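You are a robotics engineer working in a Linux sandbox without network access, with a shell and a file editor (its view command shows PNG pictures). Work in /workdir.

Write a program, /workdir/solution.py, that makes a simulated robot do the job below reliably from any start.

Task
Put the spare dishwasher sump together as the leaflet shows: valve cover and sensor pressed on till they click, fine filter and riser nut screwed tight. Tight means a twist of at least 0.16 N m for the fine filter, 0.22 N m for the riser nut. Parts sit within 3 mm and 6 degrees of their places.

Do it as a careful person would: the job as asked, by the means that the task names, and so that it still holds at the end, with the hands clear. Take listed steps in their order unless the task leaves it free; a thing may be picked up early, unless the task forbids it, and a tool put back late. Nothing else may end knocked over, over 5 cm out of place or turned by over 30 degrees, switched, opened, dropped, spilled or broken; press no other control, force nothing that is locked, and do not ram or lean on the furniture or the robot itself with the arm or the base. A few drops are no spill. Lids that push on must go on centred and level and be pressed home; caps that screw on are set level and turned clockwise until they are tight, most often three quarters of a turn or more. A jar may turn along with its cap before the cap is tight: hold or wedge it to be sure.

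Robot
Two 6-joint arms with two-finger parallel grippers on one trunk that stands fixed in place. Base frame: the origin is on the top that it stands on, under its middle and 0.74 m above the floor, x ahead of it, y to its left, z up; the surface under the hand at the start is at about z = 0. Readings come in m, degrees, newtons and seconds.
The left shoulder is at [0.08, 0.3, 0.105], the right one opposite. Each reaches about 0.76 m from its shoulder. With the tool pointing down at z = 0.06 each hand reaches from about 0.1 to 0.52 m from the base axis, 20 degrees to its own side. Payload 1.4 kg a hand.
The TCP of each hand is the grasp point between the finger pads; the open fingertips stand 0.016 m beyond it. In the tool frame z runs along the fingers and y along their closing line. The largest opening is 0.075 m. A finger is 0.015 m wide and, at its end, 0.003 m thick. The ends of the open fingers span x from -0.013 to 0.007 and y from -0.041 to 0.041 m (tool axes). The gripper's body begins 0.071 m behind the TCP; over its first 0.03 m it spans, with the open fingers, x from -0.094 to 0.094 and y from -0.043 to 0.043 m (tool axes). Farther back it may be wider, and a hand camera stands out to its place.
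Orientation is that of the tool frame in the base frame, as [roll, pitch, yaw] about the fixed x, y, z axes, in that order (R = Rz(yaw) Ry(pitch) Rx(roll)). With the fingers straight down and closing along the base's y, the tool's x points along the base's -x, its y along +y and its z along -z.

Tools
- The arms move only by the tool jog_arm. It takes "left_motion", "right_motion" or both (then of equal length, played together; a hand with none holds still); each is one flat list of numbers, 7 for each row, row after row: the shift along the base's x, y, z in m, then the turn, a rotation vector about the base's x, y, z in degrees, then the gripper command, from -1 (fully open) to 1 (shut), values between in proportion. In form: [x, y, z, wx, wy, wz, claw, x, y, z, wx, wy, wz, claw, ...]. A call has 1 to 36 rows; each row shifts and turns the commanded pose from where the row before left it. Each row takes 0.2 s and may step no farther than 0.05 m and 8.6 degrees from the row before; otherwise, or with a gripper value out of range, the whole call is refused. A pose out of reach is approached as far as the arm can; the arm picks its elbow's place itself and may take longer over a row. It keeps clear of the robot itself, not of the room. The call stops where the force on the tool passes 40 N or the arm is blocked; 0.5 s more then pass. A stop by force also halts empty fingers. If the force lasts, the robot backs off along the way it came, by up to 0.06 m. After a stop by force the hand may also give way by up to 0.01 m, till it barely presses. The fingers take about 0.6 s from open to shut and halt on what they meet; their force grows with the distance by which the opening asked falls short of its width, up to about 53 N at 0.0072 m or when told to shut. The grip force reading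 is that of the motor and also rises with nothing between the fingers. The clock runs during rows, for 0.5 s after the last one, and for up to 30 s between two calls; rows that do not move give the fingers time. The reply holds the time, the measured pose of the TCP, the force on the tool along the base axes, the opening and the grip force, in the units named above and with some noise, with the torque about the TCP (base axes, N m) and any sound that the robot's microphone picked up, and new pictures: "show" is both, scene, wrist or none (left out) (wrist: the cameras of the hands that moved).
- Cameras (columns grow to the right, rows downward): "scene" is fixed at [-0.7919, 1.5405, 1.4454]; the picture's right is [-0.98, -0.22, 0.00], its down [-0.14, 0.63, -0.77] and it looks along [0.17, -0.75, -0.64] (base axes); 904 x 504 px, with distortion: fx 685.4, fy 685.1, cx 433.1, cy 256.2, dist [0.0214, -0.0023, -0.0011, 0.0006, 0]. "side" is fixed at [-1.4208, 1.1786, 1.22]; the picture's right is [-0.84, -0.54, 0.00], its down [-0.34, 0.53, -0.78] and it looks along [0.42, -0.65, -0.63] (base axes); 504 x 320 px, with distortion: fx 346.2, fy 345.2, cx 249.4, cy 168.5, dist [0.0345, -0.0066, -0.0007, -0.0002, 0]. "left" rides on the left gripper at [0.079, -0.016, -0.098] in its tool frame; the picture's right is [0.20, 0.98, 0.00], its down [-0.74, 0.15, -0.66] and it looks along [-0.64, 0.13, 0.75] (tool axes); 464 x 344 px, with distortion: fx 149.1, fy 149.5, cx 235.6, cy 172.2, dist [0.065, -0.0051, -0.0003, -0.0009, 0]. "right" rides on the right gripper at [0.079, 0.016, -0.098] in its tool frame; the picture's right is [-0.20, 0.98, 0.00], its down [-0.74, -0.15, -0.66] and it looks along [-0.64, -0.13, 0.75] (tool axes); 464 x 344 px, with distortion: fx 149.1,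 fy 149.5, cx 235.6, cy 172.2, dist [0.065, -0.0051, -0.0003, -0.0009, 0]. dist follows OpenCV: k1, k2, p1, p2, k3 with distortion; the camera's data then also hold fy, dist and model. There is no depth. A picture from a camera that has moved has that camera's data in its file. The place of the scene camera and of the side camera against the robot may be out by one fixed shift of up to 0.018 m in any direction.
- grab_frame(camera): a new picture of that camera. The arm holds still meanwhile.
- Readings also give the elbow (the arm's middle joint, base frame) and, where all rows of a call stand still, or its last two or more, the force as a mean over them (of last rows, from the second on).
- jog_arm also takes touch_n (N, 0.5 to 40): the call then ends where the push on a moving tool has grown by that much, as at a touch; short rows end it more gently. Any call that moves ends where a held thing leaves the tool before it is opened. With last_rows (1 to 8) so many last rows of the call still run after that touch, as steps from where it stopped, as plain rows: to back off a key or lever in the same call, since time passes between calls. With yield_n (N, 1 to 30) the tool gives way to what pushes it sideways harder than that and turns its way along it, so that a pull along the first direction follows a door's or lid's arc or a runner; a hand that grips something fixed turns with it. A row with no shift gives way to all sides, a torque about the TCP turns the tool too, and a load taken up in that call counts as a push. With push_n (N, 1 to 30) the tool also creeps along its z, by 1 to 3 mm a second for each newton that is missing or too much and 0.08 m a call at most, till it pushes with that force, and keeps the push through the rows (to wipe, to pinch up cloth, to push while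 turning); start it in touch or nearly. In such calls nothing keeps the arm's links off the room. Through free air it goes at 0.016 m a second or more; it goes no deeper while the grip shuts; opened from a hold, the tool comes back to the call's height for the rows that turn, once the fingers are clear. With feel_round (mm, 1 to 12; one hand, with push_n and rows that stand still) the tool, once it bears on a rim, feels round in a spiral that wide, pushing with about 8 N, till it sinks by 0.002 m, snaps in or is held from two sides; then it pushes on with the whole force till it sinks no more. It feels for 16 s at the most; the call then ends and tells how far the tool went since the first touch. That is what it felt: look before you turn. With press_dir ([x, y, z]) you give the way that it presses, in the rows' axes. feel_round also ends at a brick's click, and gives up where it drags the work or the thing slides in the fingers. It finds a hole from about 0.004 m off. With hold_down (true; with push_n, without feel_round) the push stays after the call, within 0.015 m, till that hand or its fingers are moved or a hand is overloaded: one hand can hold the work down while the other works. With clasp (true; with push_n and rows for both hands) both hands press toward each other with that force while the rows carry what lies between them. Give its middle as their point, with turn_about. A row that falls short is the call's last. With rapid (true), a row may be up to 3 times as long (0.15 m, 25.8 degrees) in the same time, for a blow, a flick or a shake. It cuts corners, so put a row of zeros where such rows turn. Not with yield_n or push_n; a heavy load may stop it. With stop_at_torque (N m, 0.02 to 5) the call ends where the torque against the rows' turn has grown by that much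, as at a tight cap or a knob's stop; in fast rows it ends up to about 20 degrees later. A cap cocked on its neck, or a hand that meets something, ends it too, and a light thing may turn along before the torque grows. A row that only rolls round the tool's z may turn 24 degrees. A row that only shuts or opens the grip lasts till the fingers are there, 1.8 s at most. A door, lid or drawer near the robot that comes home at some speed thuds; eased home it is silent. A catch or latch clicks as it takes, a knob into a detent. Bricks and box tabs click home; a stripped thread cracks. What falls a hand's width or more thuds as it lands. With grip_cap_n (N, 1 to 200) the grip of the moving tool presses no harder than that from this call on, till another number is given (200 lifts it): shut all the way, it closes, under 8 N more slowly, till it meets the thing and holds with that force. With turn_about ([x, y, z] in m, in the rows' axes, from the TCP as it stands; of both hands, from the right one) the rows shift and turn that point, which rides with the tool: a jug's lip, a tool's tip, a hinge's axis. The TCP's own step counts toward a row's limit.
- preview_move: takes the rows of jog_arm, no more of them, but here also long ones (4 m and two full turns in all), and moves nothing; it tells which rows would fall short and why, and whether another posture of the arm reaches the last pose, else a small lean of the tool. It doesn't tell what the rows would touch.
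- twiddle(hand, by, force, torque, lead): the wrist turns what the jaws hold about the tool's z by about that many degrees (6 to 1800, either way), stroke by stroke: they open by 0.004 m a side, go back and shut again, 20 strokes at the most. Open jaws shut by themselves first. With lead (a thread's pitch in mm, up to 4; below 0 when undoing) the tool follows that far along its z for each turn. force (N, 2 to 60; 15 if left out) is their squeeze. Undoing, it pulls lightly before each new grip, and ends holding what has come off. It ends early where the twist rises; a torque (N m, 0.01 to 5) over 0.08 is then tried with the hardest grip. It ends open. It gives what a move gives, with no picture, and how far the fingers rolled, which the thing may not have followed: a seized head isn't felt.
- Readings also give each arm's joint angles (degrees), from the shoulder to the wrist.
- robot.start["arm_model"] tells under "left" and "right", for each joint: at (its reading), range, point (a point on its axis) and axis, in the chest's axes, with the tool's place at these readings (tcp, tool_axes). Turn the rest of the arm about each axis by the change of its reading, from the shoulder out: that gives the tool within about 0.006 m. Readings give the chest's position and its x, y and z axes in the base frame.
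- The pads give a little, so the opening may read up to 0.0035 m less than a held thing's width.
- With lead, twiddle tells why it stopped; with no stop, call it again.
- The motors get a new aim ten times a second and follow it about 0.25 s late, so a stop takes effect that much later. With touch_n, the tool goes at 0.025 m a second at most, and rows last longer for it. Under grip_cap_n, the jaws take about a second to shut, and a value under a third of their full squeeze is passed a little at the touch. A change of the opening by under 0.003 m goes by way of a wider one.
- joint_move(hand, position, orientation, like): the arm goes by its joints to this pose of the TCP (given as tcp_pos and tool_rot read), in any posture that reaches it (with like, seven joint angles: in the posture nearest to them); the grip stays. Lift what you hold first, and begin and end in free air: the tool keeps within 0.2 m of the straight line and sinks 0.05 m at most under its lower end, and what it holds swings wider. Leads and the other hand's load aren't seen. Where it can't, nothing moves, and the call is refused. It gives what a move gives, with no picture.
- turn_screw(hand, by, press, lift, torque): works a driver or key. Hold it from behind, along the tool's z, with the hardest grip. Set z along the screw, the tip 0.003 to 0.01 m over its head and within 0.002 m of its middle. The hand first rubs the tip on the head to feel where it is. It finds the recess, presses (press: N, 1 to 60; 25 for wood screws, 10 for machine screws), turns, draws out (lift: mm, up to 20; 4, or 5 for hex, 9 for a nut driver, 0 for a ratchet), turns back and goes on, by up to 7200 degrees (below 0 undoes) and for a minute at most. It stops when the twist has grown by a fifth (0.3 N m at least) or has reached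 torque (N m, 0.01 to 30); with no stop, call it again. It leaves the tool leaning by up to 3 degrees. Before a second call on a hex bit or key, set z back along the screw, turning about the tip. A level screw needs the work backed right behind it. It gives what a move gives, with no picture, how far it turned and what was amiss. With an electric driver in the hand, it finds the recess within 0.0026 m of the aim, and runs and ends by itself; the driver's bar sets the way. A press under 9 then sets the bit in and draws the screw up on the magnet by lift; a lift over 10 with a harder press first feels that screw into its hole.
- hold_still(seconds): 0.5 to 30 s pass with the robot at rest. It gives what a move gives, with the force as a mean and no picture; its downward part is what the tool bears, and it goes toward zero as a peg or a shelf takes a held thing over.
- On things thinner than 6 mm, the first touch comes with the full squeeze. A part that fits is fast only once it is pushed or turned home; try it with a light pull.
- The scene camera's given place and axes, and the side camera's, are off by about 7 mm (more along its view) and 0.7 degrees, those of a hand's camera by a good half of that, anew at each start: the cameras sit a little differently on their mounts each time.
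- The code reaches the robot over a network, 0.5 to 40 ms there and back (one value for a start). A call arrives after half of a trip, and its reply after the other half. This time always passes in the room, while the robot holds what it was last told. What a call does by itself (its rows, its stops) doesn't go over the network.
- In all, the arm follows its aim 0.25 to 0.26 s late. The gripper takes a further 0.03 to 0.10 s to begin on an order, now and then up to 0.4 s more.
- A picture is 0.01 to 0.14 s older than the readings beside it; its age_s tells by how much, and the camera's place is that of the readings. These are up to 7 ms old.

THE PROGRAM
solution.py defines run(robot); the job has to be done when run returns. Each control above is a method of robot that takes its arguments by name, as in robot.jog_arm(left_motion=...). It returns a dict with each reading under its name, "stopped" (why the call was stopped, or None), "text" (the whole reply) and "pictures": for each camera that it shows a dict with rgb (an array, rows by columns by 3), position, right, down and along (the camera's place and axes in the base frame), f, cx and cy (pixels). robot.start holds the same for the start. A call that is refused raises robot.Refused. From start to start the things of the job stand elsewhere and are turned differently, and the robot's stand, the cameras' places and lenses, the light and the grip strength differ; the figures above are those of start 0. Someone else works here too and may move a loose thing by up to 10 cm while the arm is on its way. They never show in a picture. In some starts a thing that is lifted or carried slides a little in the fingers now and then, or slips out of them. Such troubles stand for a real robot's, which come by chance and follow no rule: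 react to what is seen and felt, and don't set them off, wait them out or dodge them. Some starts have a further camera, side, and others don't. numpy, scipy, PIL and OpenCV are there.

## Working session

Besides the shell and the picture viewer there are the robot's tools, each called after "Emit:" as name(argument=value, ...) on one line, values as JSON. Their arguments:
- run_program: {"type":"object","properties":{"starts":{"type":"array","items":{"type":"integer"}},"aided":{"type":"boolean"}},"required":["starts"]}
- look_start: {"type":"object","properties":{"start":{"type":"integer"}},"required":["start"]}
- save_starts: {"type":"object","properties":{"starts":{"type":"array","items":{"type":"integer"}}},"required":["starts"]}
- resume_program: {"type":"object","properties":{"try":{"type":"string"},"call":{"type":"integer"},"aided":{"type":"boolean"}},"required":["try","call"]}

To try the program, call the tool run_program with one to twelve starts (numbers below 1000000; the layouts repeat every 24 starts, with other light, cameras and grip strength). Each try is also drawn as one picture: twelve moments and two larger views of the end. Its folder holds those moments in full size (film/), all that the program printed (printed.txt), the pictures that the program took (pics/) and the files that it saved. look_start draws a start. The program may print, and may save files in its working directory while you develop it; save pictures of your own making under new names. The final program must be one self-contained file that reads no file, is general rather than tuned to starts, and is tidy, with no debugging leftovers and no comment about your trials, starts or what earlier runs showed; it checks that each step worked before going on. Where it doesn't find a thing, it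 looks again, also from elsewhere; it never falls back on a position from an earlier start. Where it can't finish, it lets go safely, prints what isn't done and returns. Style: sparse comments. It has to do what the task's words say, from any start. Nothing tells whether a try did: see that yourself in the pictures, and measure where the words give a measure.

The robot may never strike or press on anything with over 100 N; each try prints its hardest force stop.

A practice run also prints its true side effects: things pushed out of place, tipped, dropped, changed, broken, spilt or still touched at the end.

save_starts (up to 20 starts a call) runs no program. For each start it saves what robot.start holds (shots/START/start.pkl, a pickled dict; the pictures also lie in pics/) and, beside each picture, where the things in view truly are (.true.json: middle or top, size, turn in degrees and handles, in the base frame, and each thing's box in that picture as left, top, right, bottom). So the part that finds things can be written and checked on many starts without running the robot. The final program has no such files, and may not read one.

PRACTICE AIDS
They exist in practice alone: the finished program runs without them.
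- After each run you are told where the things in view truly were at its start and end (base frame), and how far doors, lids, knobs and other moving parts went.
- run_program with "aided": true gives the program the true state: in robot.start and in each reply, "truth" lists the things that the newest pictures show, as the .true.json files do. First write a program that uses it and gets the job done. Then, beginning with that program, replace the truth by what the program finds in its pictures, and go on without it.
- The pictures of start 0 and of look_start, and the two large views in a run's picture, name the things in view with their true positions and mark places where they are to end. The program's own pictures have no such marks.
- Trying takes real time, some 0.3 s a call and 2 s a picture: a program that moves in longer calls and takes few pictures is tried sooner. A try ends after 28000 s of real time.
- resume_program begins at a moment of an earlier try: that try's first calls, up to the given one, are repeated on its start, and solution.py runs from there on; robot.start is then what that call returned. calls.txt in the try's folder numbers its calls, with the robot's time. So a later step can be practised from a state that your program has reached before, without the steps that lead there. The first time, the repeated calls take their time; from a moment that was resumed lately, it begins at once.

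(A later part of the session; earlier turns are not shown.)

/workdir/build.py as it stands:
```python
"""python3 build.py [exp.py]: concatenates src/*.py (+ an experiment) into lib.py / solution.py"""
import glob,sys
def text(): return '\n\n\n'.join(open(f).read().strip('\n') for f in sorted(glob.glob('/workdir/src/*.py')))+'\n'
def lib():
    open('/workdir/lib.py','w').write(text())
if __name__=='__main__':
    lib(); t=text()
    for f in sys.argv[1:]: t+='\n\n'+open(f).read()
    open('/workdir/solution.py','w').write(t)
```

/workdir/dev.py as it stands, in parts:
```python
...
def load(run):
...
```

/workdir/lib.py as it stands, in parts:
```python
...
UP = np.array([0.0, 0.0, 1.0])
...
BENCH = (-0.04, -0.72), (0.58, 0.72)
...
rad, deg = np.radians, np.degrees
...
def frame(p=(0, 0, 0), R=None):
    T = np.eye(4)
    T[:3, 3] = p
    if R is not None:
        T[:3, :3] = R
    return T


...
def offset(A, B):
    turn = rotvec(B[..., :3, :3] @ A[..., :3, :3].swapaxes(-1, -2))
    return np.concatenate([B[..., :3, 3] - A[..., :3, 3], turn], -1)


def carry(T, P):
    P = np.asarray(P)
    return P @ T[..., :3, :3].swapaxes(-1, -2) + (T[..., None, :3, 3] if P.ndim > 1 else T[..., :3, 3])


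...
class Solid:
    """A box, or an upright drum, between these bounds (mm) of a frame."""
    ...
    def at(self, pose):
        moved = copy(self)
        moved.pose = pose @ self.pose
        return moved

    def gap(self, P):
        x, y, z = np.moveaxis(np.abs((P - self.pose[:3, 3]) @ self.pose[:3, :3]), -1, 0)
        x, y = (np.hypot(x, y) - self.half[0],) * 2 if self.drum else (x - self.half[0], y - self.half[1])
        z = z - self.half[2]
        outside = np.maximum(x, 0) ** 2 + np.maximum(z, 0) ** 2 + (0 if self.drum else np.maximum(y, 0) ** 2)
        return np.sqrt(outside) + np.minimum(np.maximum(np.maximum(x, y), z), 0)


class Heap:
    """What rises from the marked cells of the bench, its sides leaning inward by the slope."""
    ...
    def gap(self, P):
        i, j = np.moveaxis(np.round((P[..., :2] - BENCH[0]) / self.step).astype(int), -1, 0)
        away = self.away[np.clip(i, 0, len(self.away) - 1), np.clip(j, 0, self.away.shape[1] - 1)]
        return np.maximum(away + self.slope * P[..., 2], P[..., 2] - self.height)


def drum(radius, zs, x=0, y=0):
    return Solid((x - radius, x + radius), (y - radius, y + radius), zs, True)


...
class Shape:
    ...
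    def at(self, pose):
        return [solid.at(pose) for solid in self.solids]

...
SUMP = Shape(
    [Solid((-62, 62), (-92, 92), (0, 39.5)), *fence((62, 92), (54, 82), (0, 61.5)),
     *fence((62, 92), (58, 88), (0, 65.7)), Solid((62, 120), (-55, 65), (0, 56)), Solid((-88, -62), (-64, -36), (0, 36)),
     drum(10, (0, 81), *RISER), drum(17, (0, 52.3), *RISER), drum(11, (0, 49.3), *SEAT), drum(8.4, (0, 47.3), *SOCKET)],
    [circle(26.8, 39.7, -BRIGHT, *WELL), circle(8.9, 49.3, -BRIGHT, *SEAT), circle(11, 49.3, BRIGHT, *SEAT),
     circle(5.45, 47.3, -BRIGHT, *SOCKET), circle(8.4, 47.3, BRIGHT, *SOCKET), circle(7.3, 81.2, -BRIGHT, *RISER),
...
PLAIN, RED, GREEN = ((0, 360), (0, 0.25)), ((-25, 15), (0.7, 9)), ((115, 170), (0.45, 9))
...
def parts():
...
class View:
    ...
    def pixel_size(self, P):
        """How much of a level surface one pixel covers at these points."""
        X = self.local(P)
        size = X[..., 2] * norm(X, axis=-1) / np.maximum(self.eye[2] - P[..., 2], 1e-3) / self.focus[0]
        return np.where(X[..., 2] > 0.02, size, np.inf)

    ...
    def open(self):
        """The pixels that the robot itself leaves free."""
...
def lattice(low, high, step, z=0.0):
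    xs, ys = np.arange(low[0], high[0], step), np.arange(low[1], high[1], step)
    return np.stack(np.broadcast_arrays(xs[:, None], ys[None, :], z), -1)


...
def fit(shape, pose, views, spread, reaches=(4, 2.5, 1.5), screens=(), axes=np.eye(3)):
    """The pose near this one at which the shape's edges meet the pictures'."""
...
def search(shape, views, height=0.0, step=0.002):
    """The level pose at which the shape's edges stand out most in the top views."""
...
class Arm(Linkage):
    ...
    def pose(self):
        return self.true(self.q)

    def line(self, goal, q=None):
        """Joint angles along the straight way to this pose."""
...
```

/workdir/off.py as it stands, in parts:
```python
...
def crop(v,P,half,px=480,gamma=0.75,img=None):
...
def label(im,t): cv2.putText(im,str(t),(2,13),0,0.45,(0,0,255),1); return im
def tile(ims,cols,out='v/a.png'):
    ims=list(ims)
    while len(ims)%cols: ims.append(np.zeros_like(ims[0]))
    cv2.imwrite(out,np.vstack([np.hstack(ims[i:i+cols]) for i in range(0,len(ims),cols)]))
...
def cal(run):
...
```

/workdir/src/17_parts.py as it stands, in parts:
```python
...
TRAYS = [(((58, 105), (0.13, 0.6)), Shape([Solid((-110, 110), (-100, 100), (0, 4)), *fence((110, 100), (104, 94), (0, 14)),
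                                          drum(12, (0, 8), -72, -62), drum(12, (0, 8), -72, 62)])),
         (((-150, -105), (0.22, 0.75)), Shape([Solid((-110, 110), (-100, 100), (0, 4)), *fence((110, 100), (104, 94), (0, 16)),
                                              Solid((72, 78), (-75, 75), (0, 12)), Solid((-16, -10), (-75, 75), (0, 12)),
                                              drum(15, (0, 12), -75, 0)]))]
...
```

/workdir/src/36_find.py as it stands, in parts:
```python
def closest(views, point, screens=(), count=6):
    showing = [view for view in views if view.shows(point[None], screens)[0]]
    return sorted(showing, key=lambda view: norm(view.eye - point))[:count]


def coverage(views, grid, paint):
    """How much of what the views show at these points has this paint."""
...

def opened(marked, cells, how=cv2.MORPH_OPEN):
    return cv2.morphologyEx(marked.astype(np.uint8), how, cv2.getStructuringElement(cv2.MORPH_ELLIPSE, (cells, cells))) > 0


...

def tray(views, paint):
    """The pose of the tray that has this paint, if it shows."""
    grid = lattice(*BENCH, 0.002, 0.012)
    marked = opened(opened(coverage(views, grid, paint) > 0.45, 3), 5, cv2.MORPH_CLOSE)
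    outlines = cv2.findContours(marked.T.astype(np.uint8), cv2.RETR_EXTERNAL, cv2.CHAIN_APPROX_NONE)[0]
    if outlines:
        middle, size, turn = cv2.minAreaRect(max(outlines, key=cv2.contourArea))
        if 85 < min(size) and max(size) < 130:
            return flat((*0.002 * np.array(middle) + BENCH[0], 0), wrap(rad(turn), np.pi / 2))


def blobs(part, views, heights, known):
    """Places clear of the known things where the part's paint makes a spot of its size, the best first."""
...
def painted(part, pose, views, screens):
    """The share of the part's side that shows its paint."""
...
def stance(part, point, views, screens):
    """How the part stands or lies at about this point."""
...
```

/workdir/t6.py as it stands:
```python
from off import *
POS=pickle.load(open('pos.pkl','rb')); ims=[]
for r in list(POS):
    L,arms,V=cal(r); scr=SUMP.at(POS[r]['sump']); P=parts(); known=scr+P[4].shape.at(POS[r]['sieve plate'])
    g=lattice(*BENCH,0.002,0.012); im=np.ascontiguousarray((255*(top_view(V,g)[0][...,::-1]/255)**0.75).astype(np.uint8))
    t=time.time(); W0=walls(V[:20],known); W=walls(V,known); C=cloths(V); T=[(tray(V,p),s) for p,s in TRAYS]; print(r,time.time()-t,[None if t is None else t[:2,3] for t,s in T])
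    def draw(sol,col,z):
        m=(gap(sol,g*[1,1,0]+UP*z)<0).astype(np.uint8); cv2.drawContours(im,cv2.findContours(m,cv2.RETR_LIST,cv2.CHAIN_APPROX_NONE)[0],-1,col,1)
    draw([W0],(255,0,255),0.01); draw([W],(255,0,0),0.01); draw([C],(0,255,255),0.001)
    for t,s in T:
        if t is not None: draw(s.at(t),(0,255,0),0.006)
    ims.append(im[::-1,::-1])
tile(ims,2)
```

View /workdir/v/a.png

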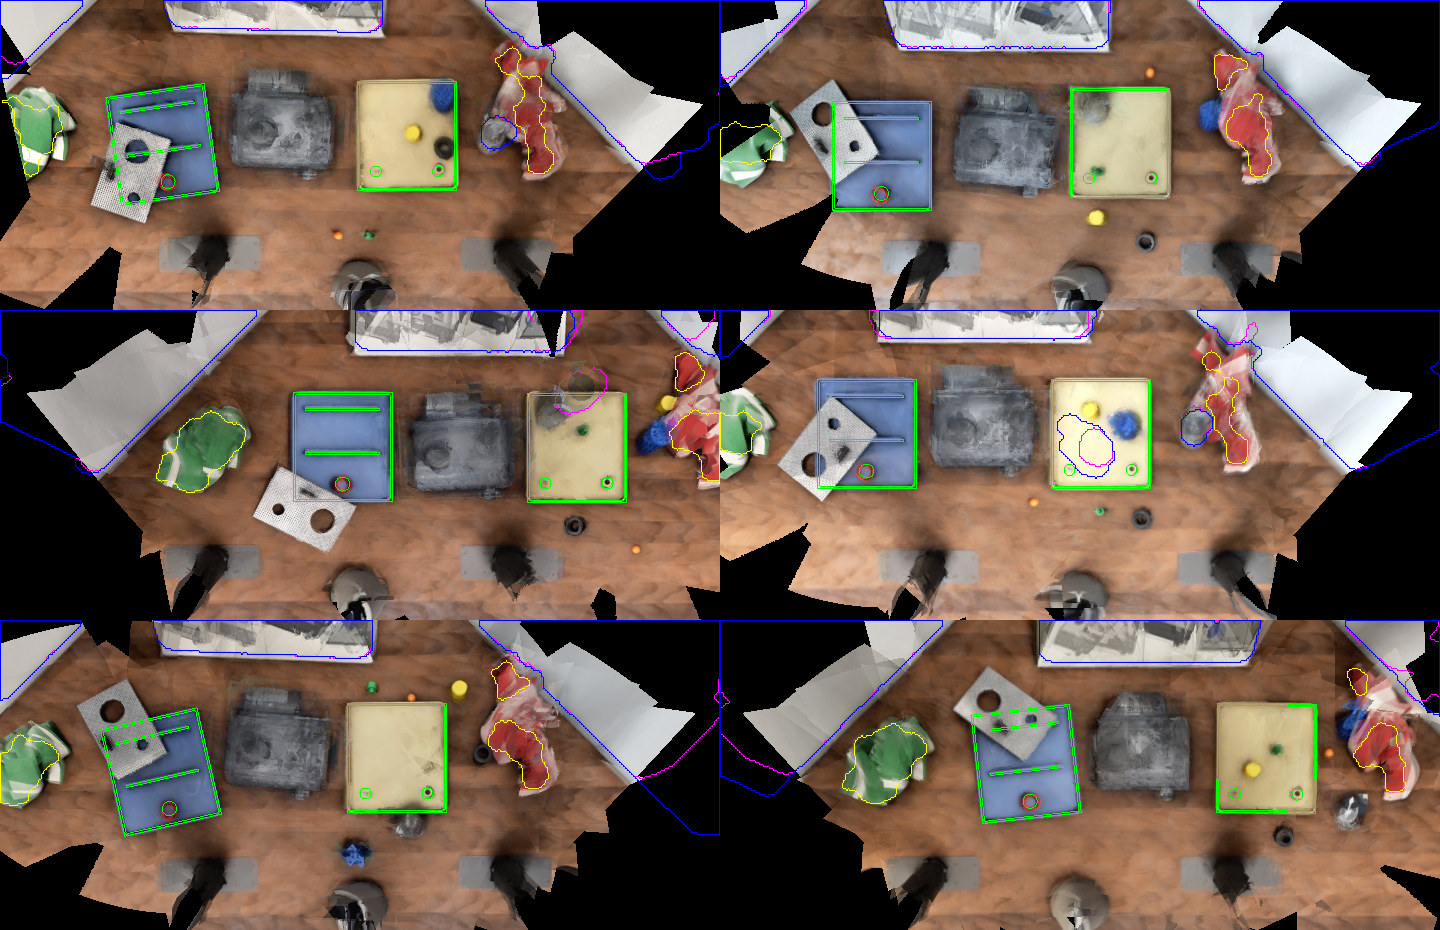

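```bash
cd /workdir && python3 - <<'E'
s=open('src/36_find.py').read()
a=s.index('def opened'); b=s.index('def tray(')
s=s[:a]+'''def morphed(marked, *steps):
    """The mask after growing (above 0) or shrinking by each of these numbers of cells."""
    marked = marked.astype(np.uint8)
    for cells in steps:
        disc = cv2.getStructuringElement(cv2.MORPH_ELLIPSE, (2 * abs(cells) + 1,) * 2)
        marked = (cv2.dilate if cells > 0 else cv2.erode)(marked, disc)
    return marked > 0


def outlines(marked):
    return cv2.findContours(marked.T.astype(np.uint8), cv2.RETR_EXTERNAL, cv2.CHAIN_APPROX_NONE)[0]


def walls(views, known):
    """The walls and the leaflet: the broad colourless things behind the work."""
    grid = lattice(*BENCH, 0.004)
    plain = (coverage(views, grid, ((0, 360), (0.2, 9))) < 0.5) & (gap(known, grid + 0.02 * UP) > 0.03)
    behind = np.cumprod(morphed(plain, 2, -14, 12)[::-1], 0)[::-1] * (grid[..., 0] > 0.12)
    return Heap(morphed(morphed(behind, 5) & plain, 2), 0.004, 1.0)


def cloths(views, known):
    grid = lattice(*BENCH, 0.003, 0.012)
    dyed = morphed(coverage(views, grid, RED) + coverage(views, grid, GREEN) > 0.15, -2, 2)
    broad = [line[..., ::-1].copy() for line in outlines(dyed) if cv2.contourArea(line) > 300]
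    marked = cv2.drawContours(np.zeros(dyed.shape, np.uint8), broad, -1, 1, cv2.FILLED)
    return Heap(morphed(marked, 8, -7) & (gap(known, grid) > 0.004), 0.003, 0.06, 0.3)


'''+s[b:]
s=s.replace('''    marked = opened(opened(coverage(views, grid, paint) > 0.45, 3), 5, cv2.MORPH_CLOSE)
    outlines = cv2.findContours(marked.T.astype(np.uint8), cv2.RETR_EXTERNAL, cv2.CHAIN_APPROX_NONE)[0]
    if outlines:
        middle, size, turn = cv2.minAreaRect(max(outlines, key=cv2.contourArea))
''','''    for line in outlines(morphed(coverage(views, grid, paint) > 0.45, -1, 3, -2)):
        middle, size, turn = cv2.minAreaRect(line)
''')
open('src/36_find.py','w').write(s)
E
sed -i 's/C=cloths(V)/C=cloths(V,[s for p in P for s in p.shape.at(POS[r][p.name])])/' t6.py; python3 t6.py >/dev/null
cat > t5.py <<'E'
from off import *
POS=pickle.load(open('pos.pkl','rb'))
for r in list(POS):
    L,arms,V=cal(r); scr=SUMP.at(POS[r]['sump']); print(r); P=parts()
    t=time.time(); T=search(P[4].shape,V,0.016,0.003); f=fit(P[4].shape,T,closest(V,T[:3,3],scr,8),[0.005,0.005,0.006,0.06,0.06,0.04],(6,4,2,1.5)); print('  plate',round(time.time()-t,1),f.share,1000*offset(f.pose,POS[r]['sieve plate'])[:3])
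    known=scr+P[4].shape.at(f.pose); known+=[walls(V,known),drum(60,(0,900))]+[Solid((-60,105),(-105,105),(-10,200)).at(frame(a.foot*[0,1,0])) for a in arms]+[Solid((-65,65),(-95,95),(0,90)).at(POS[r]['sump']),Solid((-57,57),(-87,87),(-30,60)).at(f.pose)]
    for p in P:
        if p.name not in('riser seal','riser nut','fine filter'): continue
        t=time.time(); B=blobs(p,V,[0.004+p.shape.height/2,0.045],known)[:4]; t1=time.time(); o=''
        for b in B:
            f=stance(p,b,V,scr); c=carry(f.pose,UP*p.shape.height/2); d=norm(c-carry(POS[r][p.name],UP*p.shape.height/2))
            o+=' | %s s%.2f p%.2f tilt%d'%('OK%.1f'%(1000*d) if d<0.012 else 'x(%.2f %.2f)'%tuple(c[:2]),f.share,painted(p,f.pose,closest(V,c,scr),scr),deg(np.arccos(f.pose[2,2])))
        print(' ',p.name[-8:].ljust(8),'%.1f %.1f'%(t1-t,time.time()-t1),o)
E
time python3 t5.py
```

```text
008_start24
  plate 3.5 0.8162327718223583 [-0.0506  0.105  -0.0241]
  ser seal 0.6 2.0  | OK1.9 s0.80 p0.94 tilt0 | x(0.26 -0.34) s0.27 p0.87 tilt178 | x(0.39 -0.32) s0.32 p0.83 tilt88 | x(0.24 -0.35) s0.25 p0.85 tilt92
  iser nut 0.6 1.4  | OK0.2 s0.65 p0.73 tilt1 | x(0.32 -0.27) s0.25 p0.71 tilt89 | x(-0.04 -0.05) s0.42 p0.69 tilt3 | x(0.04 -0.07) s0.20 p0.49 tilt91
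  e filter 0.7 1.6  | OK1.1 s0.82 p0.99 tilt0 | x(0.59 0.53) s0.26 p0.98 tilt93 | x(0.22 -0.56) s0.59 p0.00 tilt90 | x(0.24 0.63) s0.42 p0.21 tilt89
008_start26
  plate 3.3 0.8613264427217916 [-0.0398 -0.0451 -0.0276]
  ser seal 0.6 1.9  | OK1.4 s0.79 p0.87 tilt0 | x(0.45 -0.29) s0.30 p0.99 tilt175 | x(0.24 -0.34) s0.27 p0.74 tilt91 | x(0.41 -0.28) s0.25 p0.88 tilt92
  iser nut 0.6 1.3  | OK0.3 s0.76 p0.46 tilt2 | x(0.03 -0.06) s0.19 p0.79 tilt0 | x(0.02 -0.49) s0.14 p0.21 tilt89 | x(0.10 0.30) s0.29 p0.49 tilt89
  e filter 0.6 1.7  | x(0.25 -0.52) s0.23 p0.84 tilt92 | OK0.9 s0.78 p0.95 tilt0 | x(0.36 -0.30) s0.24 p0.52 tilt174 | x(0.35 0.58) s0.27 p0.65 tilt176
008_start30
  plate 3.1 0.7643040136635354 [ 0.0021 -0.0708  0.0518]
  ser seal 0.6 1.8  | OK4.2 s0.92 p0.88 tilt171 | x(0.48 -0.65) s0.27 p0.85 tilt85 | x(0.34 -0.64) s0.29 p0.98 tilt92 | x(0.25 -0.70) s0.28 p0.72 tilt177
  iser nut 0.6 1.4  | OK0.1 s0.87 p0.93 tilt1 | x(-0.04 -0.49) s0.38 p0.96 tilt90 | x(0.04 -0.06) s0.22 p0.50 tilt88 | x(0.12 0.31) s0.18 p0.42 tilt2
  e filter 0.7 1.6  | OK0.5 s0.82 p0.97 tilt0 | x(-0.05 -0.14) s0.35 p0.73 tilt89 | x(0.30 -0.72) s0.28 p0.21 tilt176 | x(-0.05 -0.09) s0.43 p0.58 tilt89
008_start33
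  plate 3.6 0.893923789907312 [ 0.0939  0.0942 -0.2049]
  ser seal 0.7 2.1  | OK1.7 s0.78 p0.92 tilt1 | x(0.48 -0.26) s0.27 p0.85 tilt91 | x(0.28 -0.32) s0.14 p0.83 tilt178 | x(0.37 -0.26) s0.29 p0.88 tilt176
  iser nut 0.7 1.2  | OK0.2 s0.50 p0.65 tilt1 | x(0.02 -0.06) s0.20 p0.47 tilt88 | x(0.46 0.17) s0.00 p0.00 tilt0 | x(0.05 0.05) s0.10 p0.32 tilt0
  e filter 0.8 2.3  | OK0.5 s0.89 p0.99 tilt0 | x(0.34 -0.31) s0.20 p0.42 tilt89 | x(-0.05 0.44) s0.21 p0.93 tilt87 | x(0.42 -0.27) s0.16 p0.53 tilt91
008_start38
  plate 3.6 0.8475263584752636 [-0.0387 -0.0018 -0.0351]
  ser seal 0.6 2.1  | OK1.4 s0.81 p0.95 tilt0 | x(0.35 -0.28) s0.28 p0.97 tilt91 | x(0.26 -0.34) s0.23 p0.92 tilt177 | x(0.27 -0.33) s0.34 p0.87 tilt178
  iser nut 0.6 1.1  | OK0.2 s0.81 p0.87 tilt2 | x(-0.04 0.14) s0.23 p0.62 tilt91 | x(-0.04 -0.48) s0.35 p0.59 tilt90 | x(0.02 -0.06) s0.18 p0.60 tilt90
  e filter 0.6 2.2  | OK0.9 s0.81 p0.96 tilt0 | x(-0.04 0.13) s0.37 p0.45 tilt88 | x(0.39 -0.29) s0.22 p0.41 tilt92 | x(0.33 0.61) s0.29 p0.41 tilt91
008_start41
  plate 3.3 0.8648431214802896 [-0.0444 -0.0271 -0.0458]
  ser seal 0.6 1.8  | OK1.4 s0.83 p0.98 tilt3 | x(0.46 -0.57) s0.50 p0.70 tilt172 | x(0.25 -0.63) s0.27 p0.71 tilt90 | x(0.23 -0.63) s0.09 p0.55 tilt89
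  iser nut 0.6 1.3  | OK0.3 s0.77 p0.85 tilt1 | x(0.19 -0.53) s0.24 p0.78 tilt3 | x(-0.04 -0.19) s0.17 p0.10 tilt88 | x(0.02 -0.07) s0.13 p0.29 tilt1
  e filter 0.6 1.8  | OK1.0 s0.89 p0.95 tilt0 | x(0.37 -0.58) s0.23 p0.49 tilt176 | x(-0.04 -0.43) s0.40 p0.48 tilt92 | x(0.59 -0.51) s0.28 p0.99 tilt94
real	1m5.350s
user	1m4.893s
sys	0m1.978s
```

View /workdir/v/a.png

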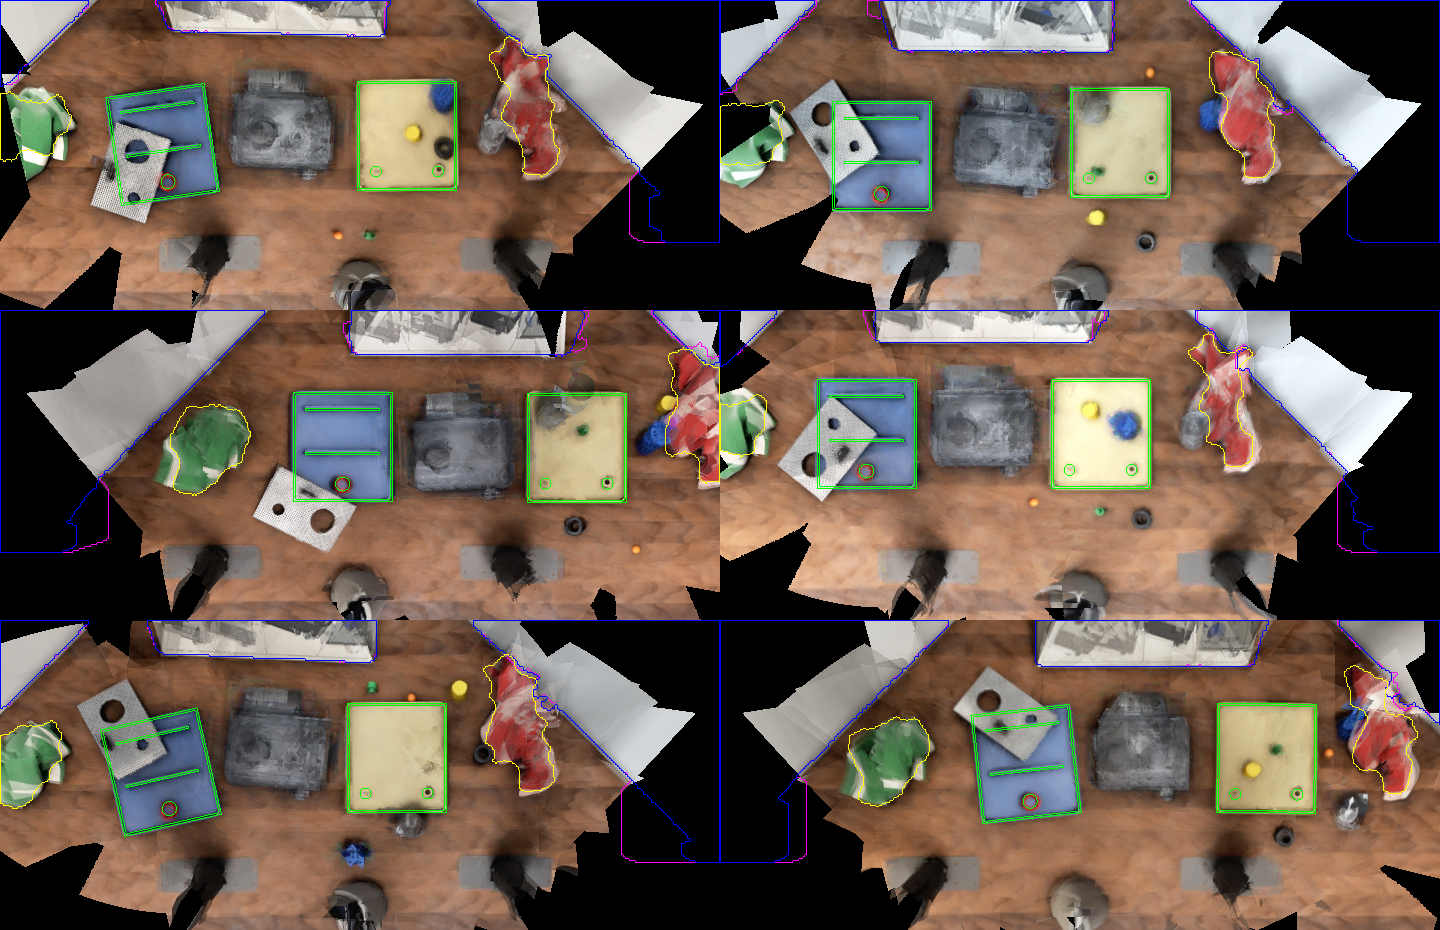

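```bash
cd /workdir
cat > t3.py <<'E'
from off import *
POS=pickle.load(open('pos.pkl','rb')); ims=[]
for r,names in (('008_start24',['coarse strainer']),('008_start33',['coarse strainer','riser nut']),('008_start38',['coarse strainer','fine filter'])):
    L,arms,V=cal(r)
    for n in names:
        h={'c':0.03,'r':0.009,'f':0.035}[n[0]]; c=carry(POS[r][n],[0,0,h]); W=closest(V,c,(),7)
        for v in W: ims.append(label(crop(v,c,h*0.8+0.02,190)[0],'%.2f'%(1000*v.pixel_size(c))))
tile(ims,7)
E
python3 t3.py; ls v | head -30
```

```text
a.png
b.png
```

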